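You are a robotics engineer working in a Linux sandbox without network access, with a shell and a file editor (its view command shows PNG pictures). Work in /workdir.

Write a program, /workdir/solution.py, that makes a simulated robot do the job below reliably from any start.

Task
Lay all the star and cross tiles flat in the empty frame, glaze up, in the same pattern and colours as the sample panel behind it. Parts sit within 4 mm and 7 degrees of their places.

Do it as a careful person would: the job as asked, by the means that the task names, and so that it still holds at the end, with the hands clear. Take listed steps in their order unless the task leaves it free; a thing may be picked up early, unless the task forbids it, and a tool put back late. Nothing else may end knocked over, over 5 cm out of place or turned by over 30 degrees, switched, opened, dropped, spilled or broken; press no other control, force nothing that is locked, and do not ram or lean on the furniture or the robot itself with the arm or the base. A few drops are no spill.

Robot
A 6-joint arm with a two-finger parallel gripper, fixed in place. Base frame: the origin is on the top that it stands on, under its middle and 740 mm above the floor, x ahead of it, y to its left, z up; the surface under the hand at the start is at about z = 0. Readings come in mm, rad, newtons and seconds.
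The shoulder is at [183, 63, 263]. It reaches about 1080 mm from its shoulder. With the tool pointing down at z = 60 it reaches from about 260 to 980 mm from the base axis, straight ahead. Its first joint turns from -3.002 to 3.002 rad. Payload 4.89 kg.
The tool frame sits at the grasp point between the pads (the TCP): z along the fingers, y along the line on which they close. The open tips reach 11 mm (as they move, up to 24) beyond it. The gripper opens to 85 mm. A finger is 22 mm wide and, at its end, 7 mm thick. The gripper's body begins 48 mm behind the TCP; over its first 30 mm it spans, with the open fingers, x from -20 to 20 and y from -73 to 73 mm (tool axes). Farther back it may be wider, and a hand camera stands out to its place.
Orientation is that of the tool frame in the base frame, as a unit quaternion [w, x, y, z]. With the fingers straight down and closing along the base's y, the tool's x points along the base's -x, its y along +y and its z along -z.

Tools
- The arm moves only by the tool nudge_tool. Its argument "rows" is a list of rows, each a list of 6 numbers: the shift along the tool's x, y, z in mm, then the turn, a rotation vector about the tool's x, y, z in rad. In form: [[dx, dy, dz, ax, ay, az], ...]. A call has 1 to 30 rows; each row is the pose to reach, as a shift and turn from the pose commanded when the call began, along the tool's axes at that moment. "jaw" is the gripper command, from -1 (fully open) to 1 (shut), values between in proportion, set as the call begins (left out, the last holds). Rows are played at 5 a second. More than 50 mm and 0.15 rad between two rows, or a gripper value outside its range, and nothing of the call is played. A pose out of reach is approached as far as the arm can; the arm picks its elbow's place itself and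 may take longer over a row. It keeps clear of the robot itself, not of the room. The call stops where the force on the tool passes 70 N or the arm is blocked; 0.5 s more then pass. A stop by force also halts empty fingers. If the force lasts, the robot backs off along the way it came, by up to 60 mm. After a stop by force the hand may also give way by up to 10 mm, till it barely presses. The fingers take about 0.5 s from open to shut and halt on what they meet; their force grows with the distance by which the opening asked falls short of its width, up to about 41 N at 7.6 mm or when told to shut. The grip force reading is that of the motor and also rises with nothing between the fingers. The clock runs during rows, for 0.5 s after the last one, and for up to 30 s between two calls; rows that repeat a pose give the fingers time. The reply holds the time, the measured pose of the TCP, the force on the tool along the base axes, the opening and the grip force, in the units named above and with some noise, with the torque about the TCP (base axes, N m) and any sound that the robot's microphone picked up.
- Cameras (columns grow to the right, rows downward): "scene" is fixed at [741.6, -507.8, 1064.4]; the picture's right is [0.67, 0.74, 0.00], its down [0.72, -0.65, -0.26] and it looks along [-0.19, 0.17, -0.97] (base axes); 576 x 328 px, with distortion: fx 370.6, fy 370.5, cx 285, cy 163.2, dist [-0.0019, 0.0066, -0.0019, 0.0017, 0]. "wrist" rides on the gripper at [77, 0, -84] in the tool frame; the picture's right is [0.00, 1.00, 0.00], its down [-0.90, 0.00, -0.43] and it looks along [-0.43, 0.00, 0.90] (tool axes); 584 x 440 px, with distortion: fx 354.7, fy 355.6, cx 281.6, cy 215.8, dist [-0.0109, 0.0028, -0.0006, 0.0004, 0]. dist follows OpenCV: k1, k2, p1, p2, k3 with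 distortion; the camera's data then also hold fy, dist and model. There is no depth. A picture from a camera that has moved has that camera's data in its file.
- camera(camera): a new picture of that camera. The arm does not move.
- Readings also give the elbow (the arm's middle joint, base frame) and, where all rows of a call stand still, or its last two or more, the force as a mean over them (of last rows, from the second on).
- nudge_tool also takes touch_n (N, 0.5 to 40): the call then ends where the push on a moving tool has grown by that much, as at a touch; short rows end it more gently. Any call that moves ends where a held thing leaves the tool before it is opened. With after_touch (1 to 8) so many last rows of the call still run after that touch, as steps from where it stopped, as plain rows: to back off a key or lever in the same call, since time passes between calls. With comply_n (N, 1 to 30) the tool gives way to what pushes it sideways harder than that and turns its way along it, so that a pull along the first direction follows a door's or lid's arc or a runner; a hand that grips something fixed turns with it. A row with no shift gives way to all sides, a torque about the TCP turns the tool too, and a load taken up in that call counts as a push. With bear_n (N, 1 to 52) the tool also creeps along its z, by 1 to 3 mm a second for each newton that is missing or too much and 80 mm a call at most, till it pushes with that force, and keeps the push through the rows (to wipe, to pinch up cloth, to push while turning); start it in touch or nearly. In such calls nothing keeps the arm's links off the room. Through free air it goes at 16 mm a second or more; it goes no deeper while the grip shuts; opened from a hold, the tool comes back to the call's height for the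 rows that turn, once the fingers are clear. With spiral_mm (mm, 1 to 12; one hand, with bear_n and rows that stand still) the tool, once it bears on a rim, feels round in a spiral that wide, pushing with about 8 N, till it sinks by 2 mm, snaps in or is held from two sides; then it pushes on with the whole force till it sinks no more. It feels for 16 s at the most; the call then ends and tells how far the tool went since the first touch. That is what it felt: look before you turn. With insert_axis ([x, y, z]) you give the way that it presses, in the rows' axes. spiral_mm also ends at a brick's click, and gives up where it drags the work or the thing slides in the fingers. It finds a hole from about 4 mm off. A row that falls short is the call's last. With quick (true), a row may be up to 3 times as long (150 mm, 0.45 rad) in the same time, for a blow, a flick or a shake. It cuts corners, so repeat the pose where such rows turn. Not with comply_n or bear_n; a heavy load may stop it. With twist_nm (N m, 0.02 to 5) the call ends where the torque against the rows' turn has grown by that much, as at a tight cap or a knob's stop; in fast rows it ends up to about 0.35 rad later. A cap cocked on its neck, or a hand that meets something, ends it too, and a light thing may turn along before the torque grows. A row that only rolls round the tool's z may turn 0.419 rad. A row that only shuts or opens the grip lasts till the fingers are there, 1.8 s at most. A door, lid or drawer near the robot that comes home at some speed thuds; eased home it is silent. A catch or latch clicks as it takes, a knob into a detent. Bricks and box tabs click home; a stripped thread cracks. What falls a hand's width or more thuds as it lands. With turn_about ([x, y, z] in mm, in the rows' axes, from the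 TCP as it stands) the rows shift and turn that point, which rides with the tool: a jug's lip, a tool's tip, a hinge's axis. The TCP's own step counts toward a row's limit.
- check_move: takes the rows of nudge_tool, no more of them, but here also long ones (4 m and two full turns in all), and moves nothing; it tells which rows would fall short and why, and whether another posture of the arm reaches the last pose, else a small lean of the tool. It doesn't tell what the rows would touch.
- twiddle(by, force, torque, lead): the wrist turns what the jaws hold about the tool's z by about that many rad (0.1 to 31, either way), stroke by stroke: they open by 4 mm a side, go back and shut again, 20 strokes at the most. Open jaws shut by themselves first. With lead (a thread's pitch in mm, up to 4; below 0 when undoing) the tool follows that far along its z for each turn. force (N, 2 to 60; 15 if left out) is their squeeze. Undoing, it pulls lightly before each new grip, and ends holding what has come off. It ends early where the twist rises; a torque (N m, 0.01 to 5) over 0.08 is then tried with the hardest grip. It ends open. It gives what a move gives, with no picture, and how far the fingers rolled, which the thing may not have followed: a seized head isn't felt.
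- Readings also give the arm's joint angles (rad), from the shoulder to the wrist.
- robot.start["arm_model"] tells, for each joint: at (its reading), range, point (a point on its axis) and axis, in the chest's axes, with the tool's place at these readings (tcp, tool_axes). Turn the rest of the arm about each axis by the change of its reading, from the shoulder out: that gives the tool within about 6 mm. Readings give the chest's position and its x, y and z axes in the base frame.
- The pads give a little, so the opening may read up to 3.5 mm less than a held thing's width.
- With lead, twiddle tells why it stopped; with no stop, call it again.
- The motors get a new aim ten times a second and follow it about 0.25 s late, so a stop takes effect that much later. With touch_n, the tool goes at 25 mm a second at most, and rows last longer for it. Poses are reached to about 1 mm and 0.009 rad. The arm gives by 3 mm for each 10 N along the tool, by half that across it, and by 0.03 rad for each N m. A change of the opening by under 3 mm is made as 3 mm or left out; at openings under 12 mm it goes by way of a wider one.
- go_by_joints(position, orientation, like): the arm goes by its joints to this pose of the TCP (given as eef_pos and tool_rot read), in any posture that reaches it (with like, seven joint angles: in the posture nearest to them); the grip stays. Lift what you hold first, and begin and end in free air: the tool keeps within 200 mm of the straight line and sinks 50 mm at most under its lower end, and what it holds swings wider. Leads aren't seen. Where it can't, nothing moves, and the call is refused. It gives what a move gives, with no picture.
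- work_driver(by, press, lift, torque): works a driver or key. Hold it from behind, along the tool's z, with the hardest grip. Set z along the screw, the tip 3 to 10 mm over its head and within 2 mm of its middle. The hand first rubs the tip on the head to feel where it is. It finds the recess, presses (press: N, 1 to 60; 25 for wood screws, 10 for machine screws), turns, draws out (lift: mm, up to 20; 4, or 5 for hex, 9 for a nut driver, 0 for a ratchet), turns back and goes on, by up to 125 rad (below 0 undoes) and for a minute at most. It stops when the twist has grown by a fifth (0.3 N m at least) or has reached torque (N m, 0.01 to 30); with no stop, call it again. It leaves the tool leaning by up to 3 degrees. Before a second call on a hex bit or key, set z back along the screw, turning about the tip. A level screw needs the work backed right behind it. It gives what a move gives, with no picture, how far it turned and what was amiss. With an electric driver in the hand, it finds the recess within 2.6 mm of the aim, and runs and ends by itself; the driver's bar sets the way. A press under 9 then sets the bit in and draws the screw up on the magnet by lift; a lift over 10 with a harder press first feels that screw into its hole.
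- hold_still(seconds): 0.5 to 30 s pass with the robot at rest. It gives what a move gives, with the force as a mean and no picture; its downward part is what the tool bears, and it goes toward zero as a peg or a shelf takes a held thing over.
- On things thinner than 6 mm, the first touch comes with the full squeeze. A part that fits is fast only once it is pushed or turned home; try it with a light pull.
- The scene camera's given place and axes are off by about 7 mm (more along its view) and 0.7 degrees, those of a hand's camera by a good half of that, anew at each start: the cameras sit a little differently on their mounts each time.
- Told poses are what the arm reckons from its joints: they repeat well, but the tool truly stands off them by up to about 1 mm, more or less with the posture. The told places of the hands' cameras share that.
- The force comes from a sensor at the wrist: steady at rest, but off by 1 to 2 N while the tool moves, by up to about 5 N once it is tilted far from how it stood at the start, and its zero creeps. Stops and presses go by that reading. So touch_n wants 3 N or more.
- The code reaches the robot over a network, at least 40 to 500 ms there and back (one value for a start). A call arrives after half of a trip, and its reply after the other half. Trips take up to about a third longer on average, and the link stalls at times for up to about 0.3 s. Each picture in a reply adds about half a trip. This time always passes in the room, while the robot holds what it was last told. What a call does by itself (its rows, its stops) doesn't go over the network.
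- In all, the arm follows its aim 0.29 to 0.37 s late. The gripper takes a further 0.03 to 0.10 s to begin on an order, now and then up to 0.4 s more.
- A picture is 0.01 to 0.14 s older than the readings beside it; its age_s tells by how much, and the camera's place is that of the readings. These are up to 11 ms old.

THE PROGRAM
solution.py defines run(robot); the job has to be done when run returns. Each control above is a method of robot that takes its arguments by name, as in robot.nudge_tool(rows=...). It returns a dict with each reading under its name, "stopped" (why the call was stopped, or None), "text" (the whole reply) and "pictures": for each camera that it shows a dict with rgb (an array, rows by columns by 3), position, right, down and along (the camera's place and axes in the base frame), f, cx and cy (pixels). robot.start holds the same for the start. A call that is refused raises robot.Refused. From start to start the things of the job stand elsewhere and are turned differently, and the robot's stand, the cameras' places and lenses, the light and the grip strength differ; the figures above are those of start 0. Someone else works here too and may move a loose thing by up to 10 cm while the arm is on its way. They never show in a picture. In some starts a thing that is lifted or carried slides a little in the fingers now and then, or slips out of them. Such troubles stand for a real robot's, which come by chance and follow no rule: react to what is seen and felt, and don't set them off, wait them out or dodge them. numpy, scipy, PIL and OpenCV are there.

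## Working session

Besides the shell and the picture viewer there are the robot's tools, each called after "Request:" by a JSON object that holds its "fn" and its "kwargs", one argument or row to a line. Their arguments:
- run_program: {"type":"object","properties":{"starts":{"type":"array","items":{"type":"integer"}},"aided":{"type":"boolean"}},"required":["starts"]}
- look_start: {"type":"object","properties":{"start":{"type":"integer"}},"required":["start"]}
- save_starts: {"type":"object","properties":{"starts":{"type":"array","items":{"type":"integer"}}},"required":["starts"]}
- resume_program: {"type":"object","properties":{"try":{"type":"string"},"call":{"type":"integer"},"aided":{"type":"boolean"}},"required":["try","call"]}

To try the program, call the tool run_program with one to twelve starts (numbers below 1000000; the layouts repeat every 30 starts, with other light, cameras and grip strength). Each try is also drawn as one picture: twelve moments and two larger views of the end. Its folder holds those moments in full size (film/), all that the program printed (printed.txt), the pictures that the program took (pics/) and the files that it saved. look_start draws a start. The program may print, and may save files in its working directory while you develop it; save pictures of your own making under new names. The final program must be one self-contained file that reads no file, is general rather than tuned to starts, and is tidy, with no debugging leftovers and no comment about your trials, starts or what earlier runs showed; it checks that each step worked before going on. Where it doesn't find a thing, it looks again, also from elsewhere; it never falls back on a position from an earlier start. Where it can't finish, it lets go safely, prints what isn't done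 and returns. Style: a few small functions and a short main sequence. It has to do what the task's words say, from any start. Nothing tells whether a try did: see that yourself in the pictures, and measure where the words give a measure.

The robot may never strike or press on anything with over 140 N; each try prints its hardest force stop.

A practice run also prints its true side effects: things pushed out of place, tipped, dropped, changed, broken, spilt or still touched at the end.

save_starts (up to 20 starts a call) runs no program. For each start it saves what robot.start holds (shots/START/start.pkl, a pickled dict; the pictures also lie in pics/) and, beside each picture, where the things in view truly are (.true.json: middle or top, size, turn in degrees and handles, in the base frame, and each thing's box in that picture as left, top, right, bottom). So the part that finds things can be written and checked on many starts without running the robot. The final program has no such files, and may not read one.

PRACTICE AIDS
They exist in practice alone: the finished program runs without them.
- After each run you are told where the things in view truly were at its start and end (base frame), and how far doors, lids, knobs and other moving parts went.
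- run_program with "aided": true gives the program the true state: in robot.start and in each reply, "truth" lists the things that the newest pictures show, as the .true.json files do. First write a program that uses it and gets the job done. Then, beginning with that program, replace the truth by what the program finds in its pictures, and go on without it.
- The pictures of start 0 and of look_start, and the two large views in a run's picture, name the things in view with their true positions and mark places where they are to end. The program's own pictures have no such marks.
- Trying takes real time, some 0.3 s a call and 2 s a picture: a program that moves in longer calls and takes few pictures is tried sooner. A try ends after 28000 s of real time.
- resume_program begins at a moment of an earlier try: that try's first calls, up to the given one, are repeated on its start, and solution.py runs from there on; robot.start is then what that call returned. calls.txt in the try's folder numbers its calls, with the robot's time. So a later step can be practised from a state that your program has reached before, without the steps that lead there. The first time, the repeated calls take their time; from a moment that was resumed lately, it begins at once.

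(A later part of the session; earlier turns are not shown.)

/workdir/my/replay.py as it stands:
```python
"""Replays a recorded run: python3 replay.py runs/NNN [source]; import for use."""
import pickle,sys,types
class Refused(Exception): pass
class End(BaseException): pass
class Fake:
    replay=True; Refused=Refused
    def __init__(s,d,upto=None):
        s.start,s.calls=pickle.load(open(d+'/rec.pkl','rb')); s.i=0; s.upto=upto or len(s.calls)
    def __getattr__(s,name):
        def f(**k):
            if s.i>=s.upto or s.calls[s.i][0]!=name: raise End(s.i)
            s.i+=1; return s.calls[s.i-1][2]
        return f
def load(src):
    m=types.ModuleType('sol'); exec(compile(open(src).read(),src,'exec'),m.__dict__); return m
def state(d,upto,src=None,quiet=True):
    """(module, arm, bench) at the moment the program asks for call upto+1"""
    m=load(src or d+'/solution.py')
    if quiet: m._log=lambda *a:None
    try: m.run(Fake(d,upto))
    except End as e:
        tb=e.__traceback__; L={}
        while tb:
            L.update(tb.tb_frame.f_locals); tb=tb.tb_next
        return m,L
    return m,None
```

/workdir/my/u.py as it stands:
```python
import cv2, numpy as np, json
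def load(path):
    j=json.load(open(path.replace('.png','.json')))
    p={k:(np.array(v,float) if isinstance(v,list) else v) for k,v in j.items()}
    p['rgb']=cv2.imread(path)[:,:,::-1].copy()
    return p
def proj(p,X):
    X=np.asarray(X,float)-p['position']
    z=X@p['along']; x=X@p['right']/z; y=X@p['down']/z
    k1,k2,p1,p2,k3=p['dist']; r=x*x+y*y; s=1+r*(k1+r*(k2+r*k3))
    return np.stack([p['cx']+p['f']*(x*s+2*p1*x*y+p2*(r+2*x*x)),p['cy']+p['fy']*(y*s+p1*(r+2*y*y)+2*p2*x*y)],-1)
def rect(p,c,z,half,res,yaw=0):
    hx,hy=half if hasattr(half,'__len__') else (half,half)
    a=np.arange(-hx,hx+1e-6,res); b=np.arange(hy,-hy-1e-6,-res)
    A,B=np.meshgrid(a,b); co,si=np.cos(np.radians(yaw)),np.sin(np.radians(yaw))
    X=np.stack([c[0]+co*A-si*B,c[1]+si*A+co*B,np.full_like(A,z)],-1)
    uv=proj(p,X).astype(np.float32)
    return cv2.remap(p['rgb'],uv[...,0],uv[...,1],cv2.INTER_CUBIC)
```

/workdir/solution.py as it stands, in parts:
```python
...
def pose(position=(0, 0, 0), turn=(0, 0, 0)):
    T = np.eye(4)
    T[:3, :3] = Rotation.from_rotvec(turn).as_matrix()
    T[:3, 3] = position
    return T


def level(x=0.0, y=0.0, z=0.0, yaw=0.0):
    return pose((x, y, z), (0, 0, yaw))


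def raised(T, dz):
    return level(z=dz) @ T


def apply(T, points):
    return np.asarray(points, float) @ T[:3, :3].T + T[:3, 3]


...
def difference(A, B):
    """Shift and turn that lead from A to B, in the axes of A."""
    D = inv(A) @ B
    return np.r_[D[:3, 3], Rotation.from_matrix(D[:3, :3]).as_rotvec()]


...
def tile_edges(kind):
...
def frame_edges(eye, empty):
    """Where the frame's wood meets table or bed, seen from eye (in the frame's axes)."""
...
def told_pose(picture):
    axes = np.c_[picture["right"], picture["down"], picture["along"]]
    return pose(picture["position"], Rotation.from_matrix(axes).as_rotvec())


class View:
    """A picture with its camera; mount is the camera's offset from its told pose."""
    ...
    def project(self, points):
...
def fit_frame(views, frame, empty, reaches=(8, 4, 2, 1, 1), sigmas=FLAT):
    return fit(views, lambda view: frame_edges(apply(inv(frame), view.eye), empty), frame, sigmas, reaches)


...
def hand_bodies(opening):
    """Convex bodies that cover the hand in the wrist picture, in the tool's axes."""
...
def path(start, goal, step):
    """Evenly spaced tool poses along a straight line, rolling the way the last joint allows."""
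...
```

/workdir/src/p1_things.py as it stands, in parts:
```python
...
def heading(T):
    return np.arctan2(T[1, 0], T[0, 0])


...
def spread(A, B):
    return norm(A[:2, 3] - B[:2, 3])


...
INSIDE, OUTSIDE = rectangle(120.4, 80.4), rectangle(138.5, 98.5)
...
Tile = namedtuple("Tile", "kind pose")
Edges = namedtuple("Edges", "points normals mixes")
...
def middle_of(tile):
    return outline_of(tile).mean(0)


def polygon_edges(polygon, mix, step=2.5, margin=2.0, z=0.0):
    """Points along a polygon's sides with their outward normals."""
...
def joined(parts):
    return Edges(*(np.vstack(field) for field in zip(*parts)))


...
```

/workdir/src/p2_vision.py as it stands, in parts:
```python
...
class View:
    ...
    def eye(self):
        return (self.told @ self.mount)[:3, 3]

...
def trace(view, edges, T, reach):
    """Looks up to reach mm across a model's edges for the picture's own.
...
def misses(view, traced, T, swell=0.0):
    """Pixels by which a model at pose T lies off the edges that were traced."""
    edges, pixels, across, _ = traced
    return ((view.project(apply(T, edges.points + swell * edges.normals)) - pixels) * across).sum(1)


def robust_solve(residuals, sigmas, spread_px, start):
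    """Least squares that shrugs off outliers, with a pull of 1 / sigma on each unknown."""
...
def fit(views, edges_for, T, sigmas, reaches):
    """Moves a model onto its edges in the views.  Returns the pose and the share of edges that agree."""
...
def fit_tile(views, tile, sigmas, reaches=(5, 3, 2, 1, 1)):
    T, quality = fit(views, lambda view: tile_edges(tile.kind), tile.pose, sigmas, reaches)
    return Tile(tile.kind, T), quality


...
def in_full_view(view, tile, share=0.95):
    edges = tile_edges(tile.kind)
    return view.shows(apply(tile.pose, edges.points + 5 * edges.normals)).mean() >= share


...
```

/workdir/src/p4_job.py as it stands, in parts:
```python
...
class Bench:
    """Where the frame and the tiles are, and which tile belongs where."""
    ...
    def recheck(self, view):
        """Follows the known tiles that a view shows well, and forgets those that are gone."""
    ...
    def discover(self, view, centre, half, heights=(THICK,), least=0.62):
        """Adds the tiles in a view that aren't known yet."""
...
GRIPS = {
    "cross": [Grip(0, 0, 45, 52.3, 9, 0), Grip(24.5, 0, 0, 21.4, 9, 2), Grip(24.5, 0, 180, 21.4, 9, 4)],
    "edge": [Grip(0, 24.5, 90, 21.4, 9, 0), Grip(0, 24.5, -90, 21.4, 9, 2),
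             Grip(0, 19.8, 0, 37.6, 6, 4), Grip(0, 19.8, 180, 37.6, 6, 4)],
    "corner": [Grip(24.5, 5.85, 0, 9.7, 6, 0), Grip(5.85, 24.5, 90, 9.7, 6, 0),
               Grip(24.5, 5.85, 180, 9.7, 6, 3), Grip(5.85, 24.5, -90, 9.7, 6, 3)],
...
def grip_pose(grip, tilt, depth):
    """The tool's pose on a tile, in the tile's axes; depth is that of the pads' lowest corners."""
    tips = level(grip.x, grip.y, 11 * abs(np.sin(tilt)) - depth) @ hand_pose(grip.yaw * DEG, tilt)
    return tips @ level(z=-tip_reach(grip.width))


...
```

```bash
cd /workdir && cat > my/pics.py <<'EOF'
"""pictures of a run by call number"""
import glob,sys,numpy as np
sys.path.insert(0,'/workdir/my')
import u
from replay import load
def pictures(d):
    calls=[int(l.split()[0]) for l in open(d+'/calls.txt') if 'camera' in l]
    files=sorted(glob.glob(d+'/pics/*.png'),key=lambda f:(int(f.split('/')[-1].split('_')[0]),f))[2:]
    return dict(zip(calls,files))
EOF
cat > my/t3.py <<'EOF'
import sys; sys.path.insert(0,'/workdir/my')
from pics import *
import cv2
m=load('/workdir/solution.py'); np.set_printoptions(precision=2,suppress=True,linewidth=200)
P=pictures('/workdir/runs/006_start0')
p0=u.load('/workdir/runs/006_start0/pics/000_wrist.png')
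tool0=m.pose([447.2,-459.1,331.6],m.Rotation.from_quat(np.roll([0.0,-0.001,1.0,0.0],-1)).as_rotvec())
cam=m.inv(tool0)@m.told_pose(p0)
mount=m.pose([-1.6,-3.1,-9.6],np.array([-9.9,6.9,8.3])/1000)
def view(c,op=85,mount=mount):
    p=u.load(P[c]); tool=m.told_pose(p)@m.inv(cam)
    return m.View(p,mount,[m.apply(tool,b) for b in m.hand_bodies(op)])
frame=m.level(541.5,-232.6,0,-0.16*m.DEG)
if __name__=='__main__':
    ims=[]
    for c in (157,160):
        v=view(c); im=cv2.resize(v.picture['rgb'][:,:,::-1],None,fx=2,fy=2,interpolation=cv2.INTER_CUBIC)
        F,q=m.fit_frame([v],frame,False,(4,2,1,1),m.FLAT*[.3,.3,1,1,1,.05,1]); print(c,m.difference(frame,F)*[1,1,1,57,57,57],q,v.eye)
        e=m.frame_edges(m.apply(m.inv(frame),v.eye),True)
        for px in v.project(m.apply(frame,e.points)): cv2.circle(im,tuple(np.int32((px*2+.5)*16)),16,(0,0,255),-1,shift=4)
        for pl in m.CROSS_PLACES:
            for px in v.project(m.apply(m.raised(frame@pl.pose,30),m.tile_edges(pl.kind).points)): cv2.circle(im,tuple(np.int32((px*2+.5)*16)),16,(0,255,255),-1,shift=4)
        cs,_=cv2.findContours(cv2.resize(v.clear,None,fx=2,fy=2,interpolation=cv2.INTER_NEAREST),cv2.RETR_LIST,cv2.CHAIN_APPROX_NONE); cv2.drawContours(im,cs,-1,(255,0,255),1)
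        cv2.imwrite(f'/workdir/my/o{c}.png',im)
EOF
python3 my/t3.py
```

```text
157 [ 0.5   0.06 -0.   -0.   -0.    0.02] 1.0 [ 501.56 -367.75  187.54]
160 [-0.25 -0.72 -0.    0.   -0.   -0.  ] 0.9557522123893806 [501.6  -95.78 187.34]
```

View /workdir/my/o160.png

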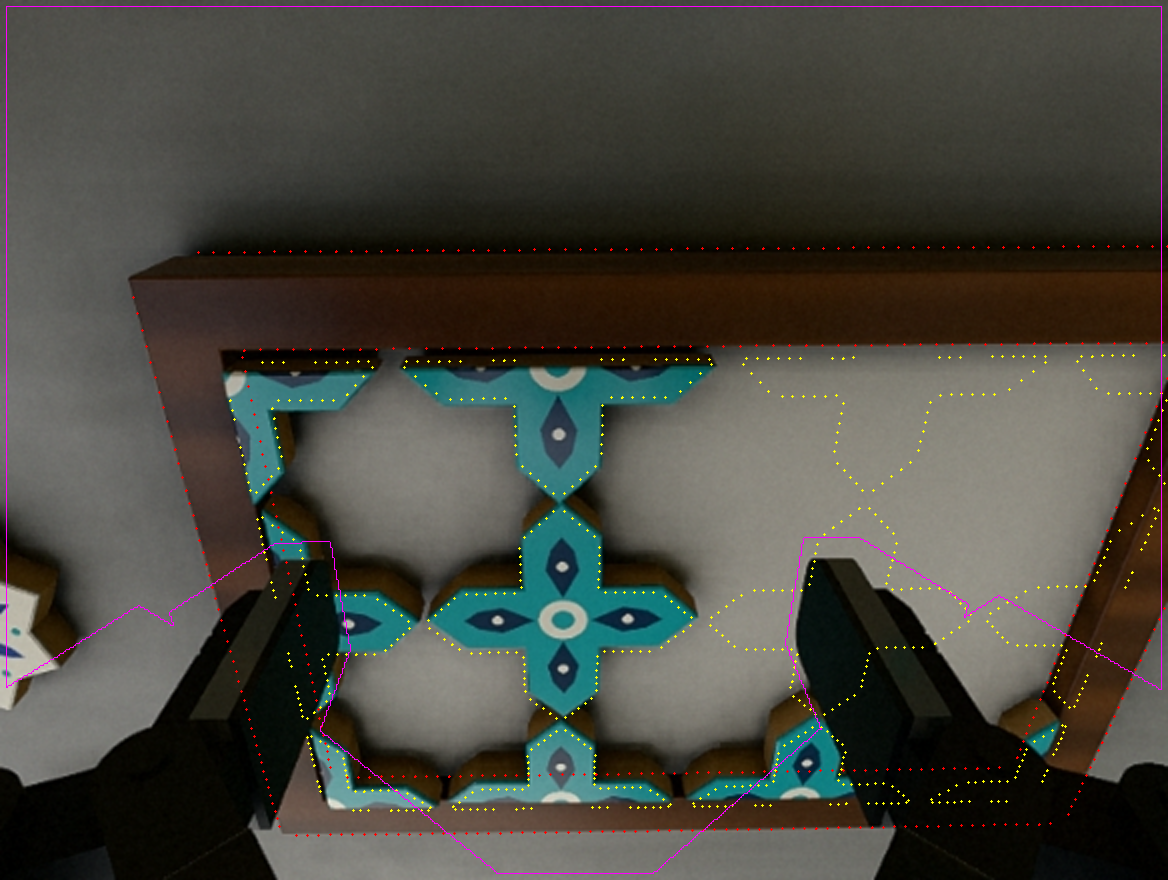

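```bash
cd /workdir && cat > my/t4.py <<'EOF'
import sys; sys.path.insert(0,'/workdir/my')
from t3 import *
from scipy.optimize import least_squares
# per-view free fit of the camera on the frame (outer + inner edges) for the early views
for c in (2,4,6,8,13,15,17,19,21,23,29,34,36,42,47,60,74,91,157,160):
    v=view(c)
    F,q=m.fit_frame([v],frame,c<30,(4,2,1,1),m.FREE)
    tr=m.trace(v,m.frame_edges(m.apply(m.inv(frame),v.eye),c<30),frame,3)
    r=m.misses(v,tr,frame)
    n=tr[0].normals; pts=tr[0].points
    outer=(np.abs(pts[:,:2])>[130,90]).any(1)
    s=''
    for o in (True,False):
        for nn in ([1,0],[-1,0],[0,1],[0,-1]):
            k=(outer==o)&(n[:,:2]@nn>.9)
            s+=f' {np.median(r[k]):5.2f}@{pts[k,2].mean():2.0f}' if k.sum()>5 else '    --   '
        s+=' |'
    print(f'{c:3d}',np.round(v.eye-frame[:3,3]),s)
EOF
python3 my/t4.py
```

```text
  2 [ 23. -10. 341.]   0.33@25  0.37@25  0.19@25  0.33@25 |  0.56@16  0.15@16  0.66@16  0.59@16 |
  4 [-103.  -19.  218.]   0.46@25    --     0.31@25  0.52@25 |    --     0.66@16  0.13@16  0.36@16 |
  6 [ -6.   1. 310.]   0.20@25  0.33@25  0.28@25  0.22@25 |  0.21@16  0.41@16  0.73@16  0.36@16 |
  8 [ 90.  27. 199.]     --     0.61@25  0.69@25  0.52@25 |  0.47@16    --     0.33@16 -0.09@16 |
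 13 [304. 187. 375.]   2.15@ 0    --    -1.18@ 0    --    |    --    -1.23@25    --     1.93@25 |
 15 [303. -91. 376.]   0.96@ 0    --       --     1.73@25 |    --     1.15@25 -1.73@25    --    |
 17 [  3. 168. 376.]   1.66@25 -1.47@25  0.88@ 0    --    |  1.82@16 -1.21@16    --    -0.10@25 |
 19 [-241.  240.  364.]     --    -0.20@ 0  2.46@ 0 -1.43@25 |  1.80@25    --     2.11@16 -1.59@25 |
 21 [-295.  -91.  377.]     --     1.66@ 0    --    -1.60@25 | -0.14@25    --     1.77@25    --    |
 23 [-44. 119. 174.]     --       --     5.97@ 0    --    |    --    -1.04@16    --     0.87@25 |
 29 [-180.  -75.  164.]     --     2.97@ 0    --    -1.86@25 | -0.27@25    --     2.02@16 -0.28@16 |
 34 [-172.  -68.  177.]     --     2.91@ 0    --    -1.28@25 |    --       --       --       --    |
 36 [-117.  109.  175.]     --       --     3.76@ 0    --    |    --       --       --       --    |
 42 [ 116. -141.  164.]  -0.98@25    --       --     4.04@ 0 |    --       --       --       --    |
 47 [ 71.  75. 174.]   3.06@25    --    -1.48@25    --    |    --       --       --       --    |
 60 [173. -63. 177.]   0.57@ 0    --       --     1.59@25 |    --       --       --       --    |
 74 [-173.   -2.  176.]     --     2.12@ 0  2.00@25 -0.63@25 |    --       --       --       --    |
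 91 [-178.  -75.  193.]     --     2.60@ 0  0.77@25 -1.13@25 |    --       --       --       --    |
157 [ -40. -135.  188.]     --     1.77@25  1.08@25  1.07@ 0 |    --       --       --       --    |
160 [-40. 137. 187.]     --    -0.14@25  1.86@ 0  0.43@25 |    --       --       --       --    |
```

```bash
cd /workdir && cat > my/t5.py <<'EOF'
import sys; sys.path.insert(0,'/workdir/my')
from t3 import *
import json
DEG=m.DEG
def top_edges(eye,empty=True):
    parts=[m.polygon_edges(m.OUTSIDE,m.WOODEN,4,5,m.RIM)]
    if empty: parts.append(m.polygon_edges(m.INSIDE[::-1],m.WOODEN,4,5,m.RIM))
    e=m.joined(parts); k=((eye-e.points)*e.normals).sum(1)<0
    return m.Edges(*(f[k] for f in e))
def ba(calls,use_tiles,frame=frame,x0=None,verbose=False):
    views=[view(c) for c in calls]
    tiles=[]
    if use_tiles:
        b=m.Bench(frame); b.pattern=[]
        for c in (13,15,17,19,21):
            v=view(c); b.recheck(v); b.discover(v,v.eye,400)
        tiles=b.tiles
    n=len(tiles)
    sig=np.r_[[10.]*3,[.03]*3,30,30,.2,.3,.3,np.tile([10,10,.2],n)]
    x=np.zeros(len(sig)); x[:6]=m.difference(np.eye(4),mount)
    def arrange(x):
        for v in views: v.mount=m.pose(x[:3],x[3:6])
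        return [frame@m.level(x[6],x[7],0,x[8])]+[t.pose@m.level(x[11+3*i],x[12+3*i],0,x[13+3*i]) for i,t in enumerate(tiles)]
    def res(x):
        T=arrange(x); return np.concatenate([m.misses(v,t,T[i],x[9 if i==0 else 10]) for v,i,t in traces])
    for reach in (4,2,1,1):
        T=arrange(x); traces=[]
        for v in views:
            traces.append((v,0,m.trace(v,top_edges(m.apply(m.inv(T[0]),v.eye)),T[0],reach)))
            for i,t in enumerate(tiles):
                if m.in_full_view(v,t) and m.norm(v.eye-t.pose[:3,3])<500: traces.append((v,i+1,m.trace(v,m.tile_edges(t.kind),T[i+1],reach)))
        x=m.robust_solve(res,sig,.5*reach,x)
    r=res(x)
    print(calls,use_tiles,x[:6]*[1,1,1,1e3,1e3,1e3],arrange(x)[0][:2,3],round(m.heading(arrange(x)[0])/DEG,2),x[9:11],'mad',np.median(abs(r)).round(3),len(r))
    return m.pose(x[:3],x[3:6]),arrange(x)
if __name__=='__main__':
    ba((2,4,6,8),False)
    ba((2,4,6,8,13,15,17,19,21),False)
    ba((2,4,6,8,13,15,17,19,21,23),False)
    ba((2,4,6,8),True)
    ba((2,4,6,8,13,15,17,19,21),True)
    ba((2,4,6,8,13,15,17,19,21,23),True)
EOF
time python3 my/t5.py
```

```text
(2, 4, 6, 8) False [ -1.44  -3.36 -10.39 -10.98   6.84   3.47] [ 541.49 -232.58] 0.1 [0.03 0.  ] mad 0.091 701
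(2, 4, 6, 8, 13, 15, 17, 19, 21) False [ -1.17  -3.37 -10.34 -11.18   6.16   1.02] [ 541.49 -232.62] 0.23 [-0.  0.] mad 0.122 1106
(2, 4, 6, 8, 13, 15, 17, 19, 21, 23) False [ -1.33  -3.4  -10.3  -11.26   6.63   1.1 ] [ 541.47 -232.6 ] 0.23 [-0.03  0.  ] mad 0.13 1138
(2, 4, 6, 8) True [ -1.45  -2.98 -10.25 -10.04   7.13   0.52] [ 541.49 -232.6 ] 0.26 [0.   0.04] mad 0.114 1255
(2, 4, 6, 8, 13, 15, 17, 19, 21) True [ -1.07  -3.1  -10.16 -10.46   5.79   0.76] [ 541.52 -232.64] 0.23 [-0.06  0.07] mad 0.148 4143
(2, 4, 6, 8, 13, 15, 17, 19, 21, 23) True [ -1.22  -3.06 -10.14 -10.37   6.17   0.79] [ 541.52 -232.62] 0.24 [-0.07  0.07] mad 0.149 4251
real	0m20.672s
user	0m24.674s
sys	0m0.643s
```

```bash
cd /workdir && cat > my/t6.py <<'EOF'
import sys; sys.path.insert(0,'/workdir/my')
from t5 import *
mt=m.pose([-1.22,-3.06,-10.14],np.array([-10.37,6.17,.79])/1e3); fr=m.level(541.52,-232.62,0,.24*DEG)
for c in (34,60,74,89,91,107,122,136,154,157,160,162,165,178,181,184,236,250,265,289,313,331,353,355,357,359,361):
    if c not in P: continue
    v=view(c,mount=mt)
    F,q=m.fit([v],lambda v:top_edges(m.apply(m.inv(fr),v.eye),False),fr,m.FLAT*[.3,.3,1,1,1,.05,.3],(3,2,1,1))
    s=f'{c} F {m.difference(fr,F)[:2]} {q:.2f} '
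    for k,pl in enumerate(m.CROSS_PLACES):
        t=m.Tile(pl.kind,m.raised(fr@pl.pose,30))
        if not m.in_full_view(v,t,.85): continue
        f,q=m.fit_tile([v],t,m.FLAT,(4,2,1,1))
        if q>.7: d=m.apply(m.inv(fr),m.middle_of(f))-m.apply(m.inv(fr),m.middle_of(t)); s+=f' {k}:({d[0]:.1f},{d[1]:.1f})'
    print(s)
EOF
time python3 my/t6.py
```

```text
34 F [-0.    0.07] 1.00  0:(2.0,0.6)
60 F [-0.   -0.08] 1.00  1:(-2.0,0.1)
74 F [-0.    0.07] 1.00  0:(1.7,0.7) 9:(2.0,0.7)
89 F [ 0.12 -0.8 ] 1.00  0:(1.8,1.0) 3:(-0.0,-2.9) 9:(2.1,0.5)
91 F [-0.    0.14] 1.00  0:(1.8,0.7) 3:(-0.2,-2.5) 9:(2.0,0.8)
107 F [-0.07  0.3 ] 1.00  0:(1.6,0.6) 4:(0.2,2.6)
122 F [-0.24  0.3 ] 1.00  3:(-0.4,-2.7) 4:(-0.2,2.9) 9:(1.7,0.9) 10:(0.8,1.8)
136 F [0.14 0.72] 1.00  1:(-2.1,0.4) 4:(0.3,2.9) 5:(-0.5,3.5)
154 F [ 0.16 -0.16] 1.00  3:(0.1,-2.6) 4:(0.4,3.2) 8:(0.7,-1.7) 10:(1.3,1.8)
157 F [ 0.2  -0.16] 1.00  0:(1.9,0.5) 4:(0.3,2.5) 5:(-0.6,3.0) 8:(0.7,-2.5) 10:(1.3,1.1)
160 F [0.11 0.09] 1.00  3:(0.1,-2.5) 4:(0.3,3.3) 8:(0.6,-1.6) 10:(1.3,1.9)
162 F [-0.25 -0.29] 1.00  0:(1.9,0.7) 3:(0.1,-2.8) 5:(-0.6,3.1) 8:(0.5,-1.9) 10:(1.2,1.3)
165 F [-0.08  0.26] 1.00  1:(-2.2,0.1) 4:(0.2,2.7) 5:(-0.6,3.2)
178 F [ 0.09 -0.19] 1.00  5:(-0.5,3.8) 7:(-0.3,-1.7) 8:(0.7,-1.7)
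181 F [0.09 0.14] 1.00  1:(-2.1,-0.1) 4:(0.3,2.5) 5:(-0.5,3.1) 7:(-0.3,-2.4)
184 F [ 0.04 -0.31] 1.00  5:(-0.6,3.7) 7:(-0.4,-1.7) 8:(0.7,-1.7)
236 F [0.08 0.54] 1.00  1:(-2.5,0.6) 5:(-0.7,3.7) 7:(-0.6,-1.5) 8:(0.5,-1.5) 11:(-0.5,1.6)
250 F [0.03 0.31] 1.00  7:(-0.4,-1.0) 11:(-0.4,1.5)
265 F [0.17 0.17] 1.00  7:(-0.7,-0.9) 8:(0.4,-0.8) 10:(0.3,0.8) 11:(-0.5,1.4)
289 F [0.13 0.25] 1.00  1:(1.0,0.4) 5:(-0.3,3.0) 7:(-0.4,-0.8) 11:(-0.3,1.4)
313 F [-0.    0.19] 1.00  0:(2.0,0.8) 3:(0.1,-2.5) 4:(0.4,2.7) 5:(-0.6,2.9) 8:(0.4,-1.1) 9:(2.2,0.7) 10:(0.6,0.8)
331 F [ 0.09 -0.13] 1.00  3:(-0.4,-0.1) 4:(0.4,2.5) 7:(-0.2,-1.0) 8:(0.6,-0.4) 9:(1.6,0.3) 10:(0.6,0.7)
353 F [0.44 0.18] 1.00  1:(1.5,0.4) 4:(-0.1,2.1) 5:(-0.4,2.3) 7:(-0.3,-0.8) 10:(0.6,0.8) 11:(0.0,1.5)
355 F [-0.01 -0.29] 1.00  1:(1.2,-0.2) 4:(-0.5,1.5) 5:(-0.7,1.9) 7:(-0.6,-1.3) 8:(0.5,-0.7) 10:(0.4,0.3) 11:(-0.5,1.1)
357 F [ 0.4  -0.07] 1.00  0:(1.8,0.9) 3:(-0.4,-0.0) 4:(-0.2,1.8) 5:(-0.4,2.1) 7:(-0.3,-1.1) 8:(0.8,-0.5) 9:(1.8,0.3) 10:(0.8,0.5) 11:(-0.2,1.3)
359 F [-0.15  0.07] 1.00  1:(1.1,0.2) 4:(-0.4,2.0) 5:(-0.9,2.2) 7:(-0.6,-1.0) 8:(0.5,-0.4) 10:(0.3,0.7) 11:(-0.6,1.4)
361 F [ 0.04 -0.19] 1.00  0:(1.6,0.6) 3:(-0.7,-0.2) 4:(-0.5,1.7) 5:(-0.9,2.0) 7:(-0.6,-1.1) 8:(0.4,-0.6) 9:(1.4,0.1) 10:(0.4,0.3) 11:(-0.6,1.2)
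real	0m2.845s
user	0m2.968s
sys	0m0.060s
```

```bash
cd /workdir && cat > my/t7.py <<'EOF'
import sys; sys.path.insert(0,'/workdir/my')
from t5 import *
mt=m.pose([-1.22,-3.06,-10.14],np.array([-10.37,6.17,.79])/1e3); fr=m.level(541.52,-232.62,0,.24*DEG)
ims=[]
for c,kind,w in ((29,'corner',9.6),(42,'corner',9.6),(55,'corner',9.6),(83,'corner',9.6),(69,'edge',21.4),(99,'edge',21.4),(130,'edge',21.4),(116,'cross',52),(244,'white',68.3)):
    v=view(c,w,mount=mt); tool=v.told@m.inv(cam)
    best=None
    for g in m.GRIPS[kind]:
        T=tool@m.inv(m.grip_pose(g,0,g.depth))
        f,q=m.fit_tile([v],m.Tile(kind,T),m.FLAT,(4,3,2,1,1))
        if best is None or q>best[0]: best=q,T,f
    q,T,f=best
    f2,q2=m.fit_tile([v],f,m.FREE,(2,1,1))
    f3,q3=m.fit_tile([v],f,m.FREE*[1,1,1,.02,1,1,.25],(2,1,1))
    k=np.array([1,1,1,57,57,57])
    print(c,kind,round(q,2),m.difference(T,f.pose)*k,round(q2,2),m.difference(T,f2.pose)*k,round(q3,2),m.difference(T,f3.pose)*k)
    im=cv2.resize(v.picture['rgb'][:,:,::-1],None,fx=3,fy=3,interpolation=cv2.INTER_CUBIC); im=np.uint8(255*(im/255.)**.7)
    for px in v.project(m.apply(f.pose,m.tile_edges(kind).points)): cv2.circle(im,tuple(np.int32((px*3+1)*16)),16,(0,255,255),-1,shift=4)
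    cs,_=cv2.findContours(cv2.resize(v.clear,None,fx=3,fy=3,interpolation=cv2.INTER_NEAREST),cv2.RETR_LIST,cv2.CHAIN_APPROX_NONE); cv2.drawContours(im,cs,-1,(255,0,255),1)
    ims.append(im[440:940,620:1120])
cv2.imwrite('/workdir/my/o.png',np.vstack([np.hstack([ims[0],ims[1],ims[2]]),np.hstack([ims[4],ims[7],ims[8]])]))
EOF
python3 my/t7.py
```

```text
29 corner 1.0 [-1.    0.32  0.    0.   -0.    0.26] 1.0 [-1.77 -0.01  1.33  0.14 -0.15  0.32] 1.0 [-2.12 -0.1   1.95 -0.    0.09  0.22]
42 corner 1.0 [-0.58  0.53  0.    0.   -0.    0.47] 1.0 [-2.47 -0.29  3.25  0.13  0.32  0.42] 1.0 [-2.9  -0.4   3.96 -0.    0.23  0.32]
55 corner 1.0 [-0.35 -0.69  0.   -0.    0.   -0.58] 1.0 [-0.73 -1.78  2.04 -0.58  0.15 -0.62] 1.0 [-0.57 -1.94  2.2   0.    1.09 -0.01]
83 corner 0.89 [-0.37  0.54  0.    0.   -0.    0.3 ] 0.89 [-0.77  0.32  0.63  0.2  -0.34  0.34] 0.89 [-0.87  0.31  0.8   0.   -0.44  0.23]
69 edge 1.0 [-0.46 -1.12 -0.   -0.    0.   -0.02] 1.0 [-0.24 -1.23  0.21 -0.32  0.7   0.37] 1.0 [-0.24 -1.4   0.41 -0.03  0.67  0.34]
99 edge 1.0 [-0.36 -0.85 -0.    0.   -0.    0.4 ] 1.0 [-0.52 -0.71 -0.24  0.13 -0.55  0.11] 1.0 [-0.63 -1.04  0.26  0.01 -0.93 -0.07]
130 edge 1.0 [-0.36 -0.11  0.    0.   -0.    0.38] 1.0 [-0.48 -0.68  0.86 -0.01 -0.4   0.16] 1.0 [-0.45 -1.03  1.36 -0.   -0.32  0.21]
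116 cross 1.0 [-0.98 -0.33  0.    0.   -0.   -0.15] 1.0 [-0.74 -0.08 -0.47  0.64 -0.39 -0.08] 1.0 [-1.   -0.37  0.01  0.1  -0.66 -0.33]
244 white 1.0 [ 0.03  0.54  0.    0.    0.   -0.11] 1.0 [-1.03  0.05  1.38  0.01  0.65 -0.04] 1.0 [-1.2  -0.02  1.57  0.01  0.59 -0.04]
```

View /workdir/my/o.png

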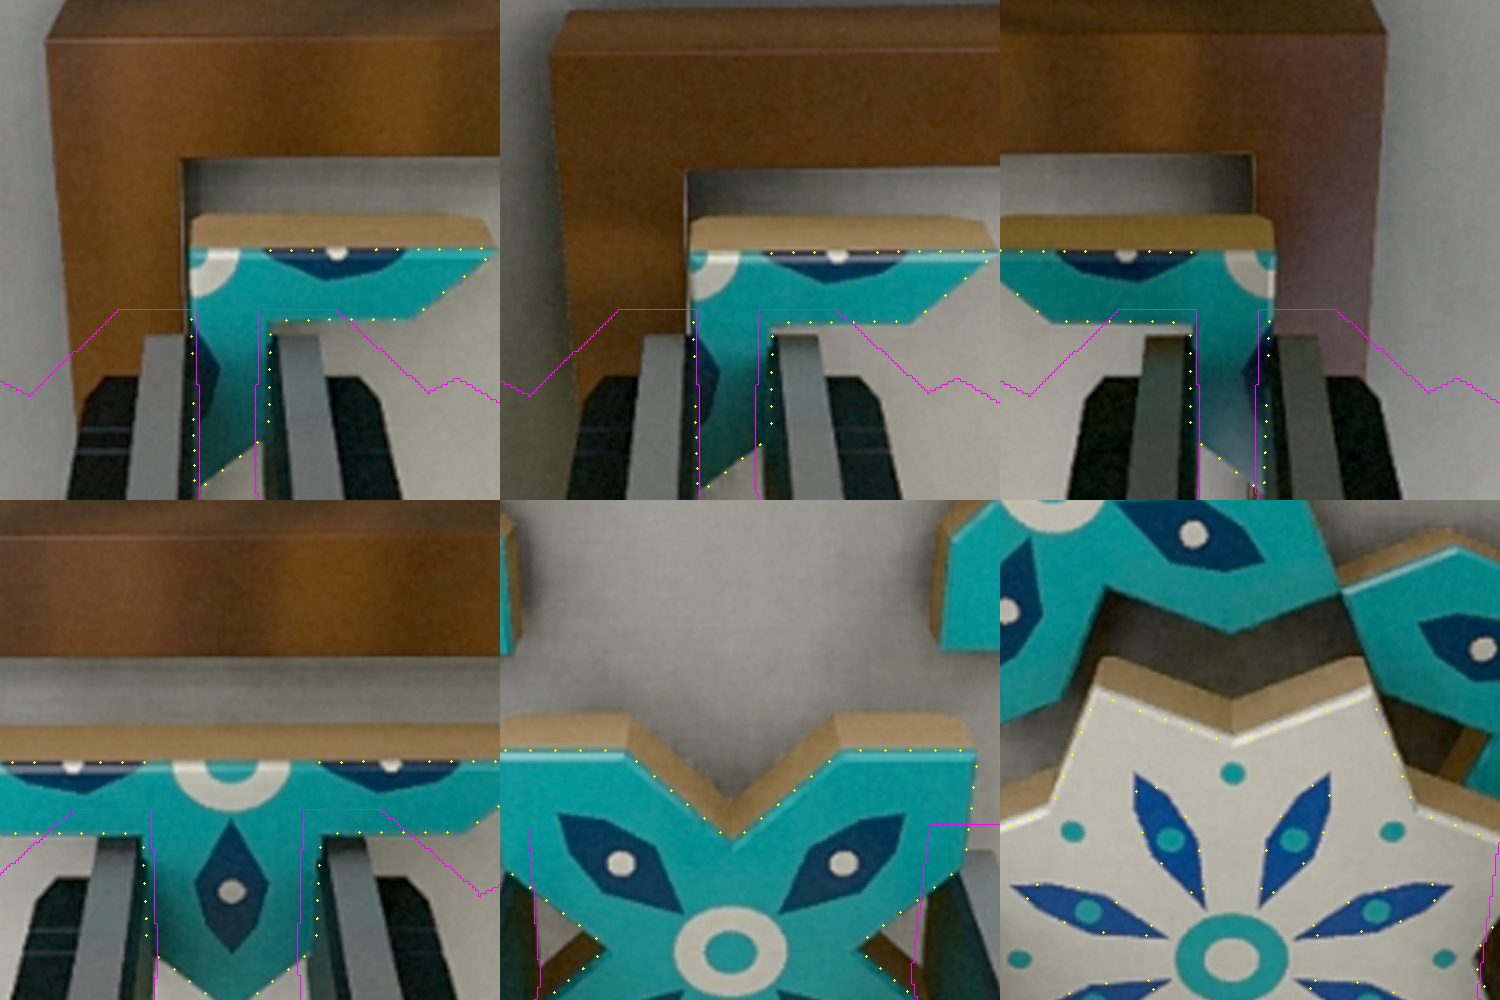

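```bash
cd /workdir && cat > my/t8.py <<'EOF'
import sys; sys.path.insert(0,'/workdir/my')
from t5 import *
mt=m.pose([-1.22,-3.06,-10.14],np.array([-10.37,6.17,.79])/1e3); fr=m.level(541.52,-232.62,0,.24*DEG)
b=m.Bench(fr); b.pattern=[]
for c in (13,15,17,19,21):
    v=view(c,mount=mt); b.recheck(v); b.discover(v,v.eye,400)
tiles=b.tiles; n=len(tiles); print(n)
calls=[2,4,6,8,13,15,17,19,21,23,34,36,47,60,63,74,76,91,93]+[c for c in P if c in (110,111,124,138,139,156,157,160,167,225,238,252,267,268,291,315,333)]
print(calls)
views=[view(c,mount=mt) for c in calls]
# extra: 9 frame swell, 10 teal swell, 11 star swell, 12 petal swell, 13 teal z, 14 star z, 15 petal z, 16 petal scale, 17 frame z
E=18
sig=np.r_[[10.]*3,[.03]*3,30,30,.2,.5,.5,.5,.5,2,2,2,.05,2,np.tile([10,10,.2],n),np.tile([.15,.15,.15],len(views))]
x=np.zeros(len(sig)); x[:6]=m.difference(np.eye(4),mt)
told=[v.told.copy() for v in views]
def arrange(x):
    for k,v in enumerate(views):
        v.mount=m.pose(x[:3],x[3:6]); v.told=m.pose(x[E+3*n+3*k:E+3*n+3*k+3])@told[k]
    return [fr@m.level(x[6],x[7],x[17],x[8])]+[t.pose@m.level(x[E+3*i],x[E+1+3*i],0,x[E+2+3*i]) for i,t in enumerate(tiles)]
def res(x):
    T=arrange(x); out=[]
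    for v,i,t,typ in traces:
        if typ==0: out.append(m.misses(v,t,T[i],x[9]))
        elif typ==3: out.append(m.misses(v,t,T[i]@m.level(z=x[15])@np.diag([1+x[16],1+x[16],1,1]),x[12]))
        else: out.append(m.misses(v,t,T[i]@m.level(z=x[12+typ]),x[9+typ]))
    return np.concatenate(out)
no=len(m.polygon_edges(m.STAR,(0,0,0)).points)
for reach in (2,1,1):
    T=arrange(x); traces=[]
    for v,c in zip(views,calls):
        traces.append((v,0,m.trace(v,top_edges(m.apply(m.inv(T[0]),v.eye),c<30),T[0],reach),0))
        for i,t in enumerate(tiles):
            if m.in_full_view(v,t,.9) and m.norm(v.eye-t.pose[:3,3])<450 and v.eye[2]>.6*m.norm(v.eye-t.pose[:3,3]):
                f,q=m.fit_tile([v],t,m.FLAT,(2,1))
                if q<.85 or m.spread(f.pose,t.pose)>2: continue
                e=m.tile_edges(t.kind)
                if t.kind in m.STARS:
                    traces.append((v,i+1,m.trace(v,m.Edges(*(f[:no] for f in e)),T[i+1],reach),2))
                    traces.append((v,i+1,m.trace(v,m.Edges(*(f[no:] for f in e)),T[i+1],reach),3))
                else: traces.append((v,i+1,m.trace(v,e,T[i+1],reach),1))
    x=m.robust_solve(res,sig,.5*reach,x)
    r=res(x)
    print(x[:6]*[1,1,1,1e3,1e3,1e3],'swell',x[9:13],'z',x[13:16],x[17],'scale',round(x[16],4),'mad',np.median(abs(r)).round(3),len(r),flush=True)
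print(x[E+3*n:].reshape(-1,3).T)
EOF
time python3 my/t8.py
```

```text
18
[2, 4, 6, 8, 13, 15, 17, 19, 21, 23, 34, 36, 47, 60, 63, 74, 76, 91, 93, 124, 138, 157, 160, 167, 225, 238, 252, 267, 291, 315, 333]
[ -1.36  -3.   -10.06 -10.26   6.49   0.78] swell [-0.08  0.04  0.05  0.15] z [-0.15 -0.02  0.8 ] 0.05129694669068965 scale -0.0187 mad 0.126 5863
[ -1.35  -3.01 -10.1  -10.3    6.48   0.78] swell [-0.08  0.05  0.06  0.16] z [-0.09 -0.    0.82] 0.07191768014424049 scale -0.0177 mad 0.125 5863
[ -1.36  -3.01 -10.1  -10.31   6.48   0.78] swell [-0.08  0.05  0.06  0.16] z [-0.09 -0.    0.82] 0.0695568795011329 scale -0.0177 mad 0.125 5901
[[-0.08  0.05  0.08  0.03  0.02 -0.13  0.01  0.13  0.08  0.01 -0.   -0.01  0.06 -0.   -0.05 -0.   -0.03  0.    0.01  0.04  0.01 -0.09  0.04 -0.01  0.01 -0.05 -0.11  0.02  0.05 -0.13  0.03]
 [-0.07  0.    0.13 -0.08  0.01  0.08  0.08 -0.13  0.13 -0.07  0.02 -0.02 -0.1   0.05 -0.01  0.01 -0.   -0.02  0.    0.01  0.01  0.02 -0.02 -0.02  0.09 -0.02  0.08 -0.03 -0.1  -0.09  0.06]
 [ 0.07 -0.02 -0.07  0.07  0.01  0.04 -0.08  0.05 -0.03  0.05 -0.06 -0.04 -0.   -0.01 -0.03 -0.01 -0.01 -0.08 -0.   -0.    0.    0.08 -0.03 -0.01  0.03 -0.07 -0.06  0.03  0.06  0.09  0.03]]
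real	0m18.686s
user	0m19.834s
sys	0m0.296s
```

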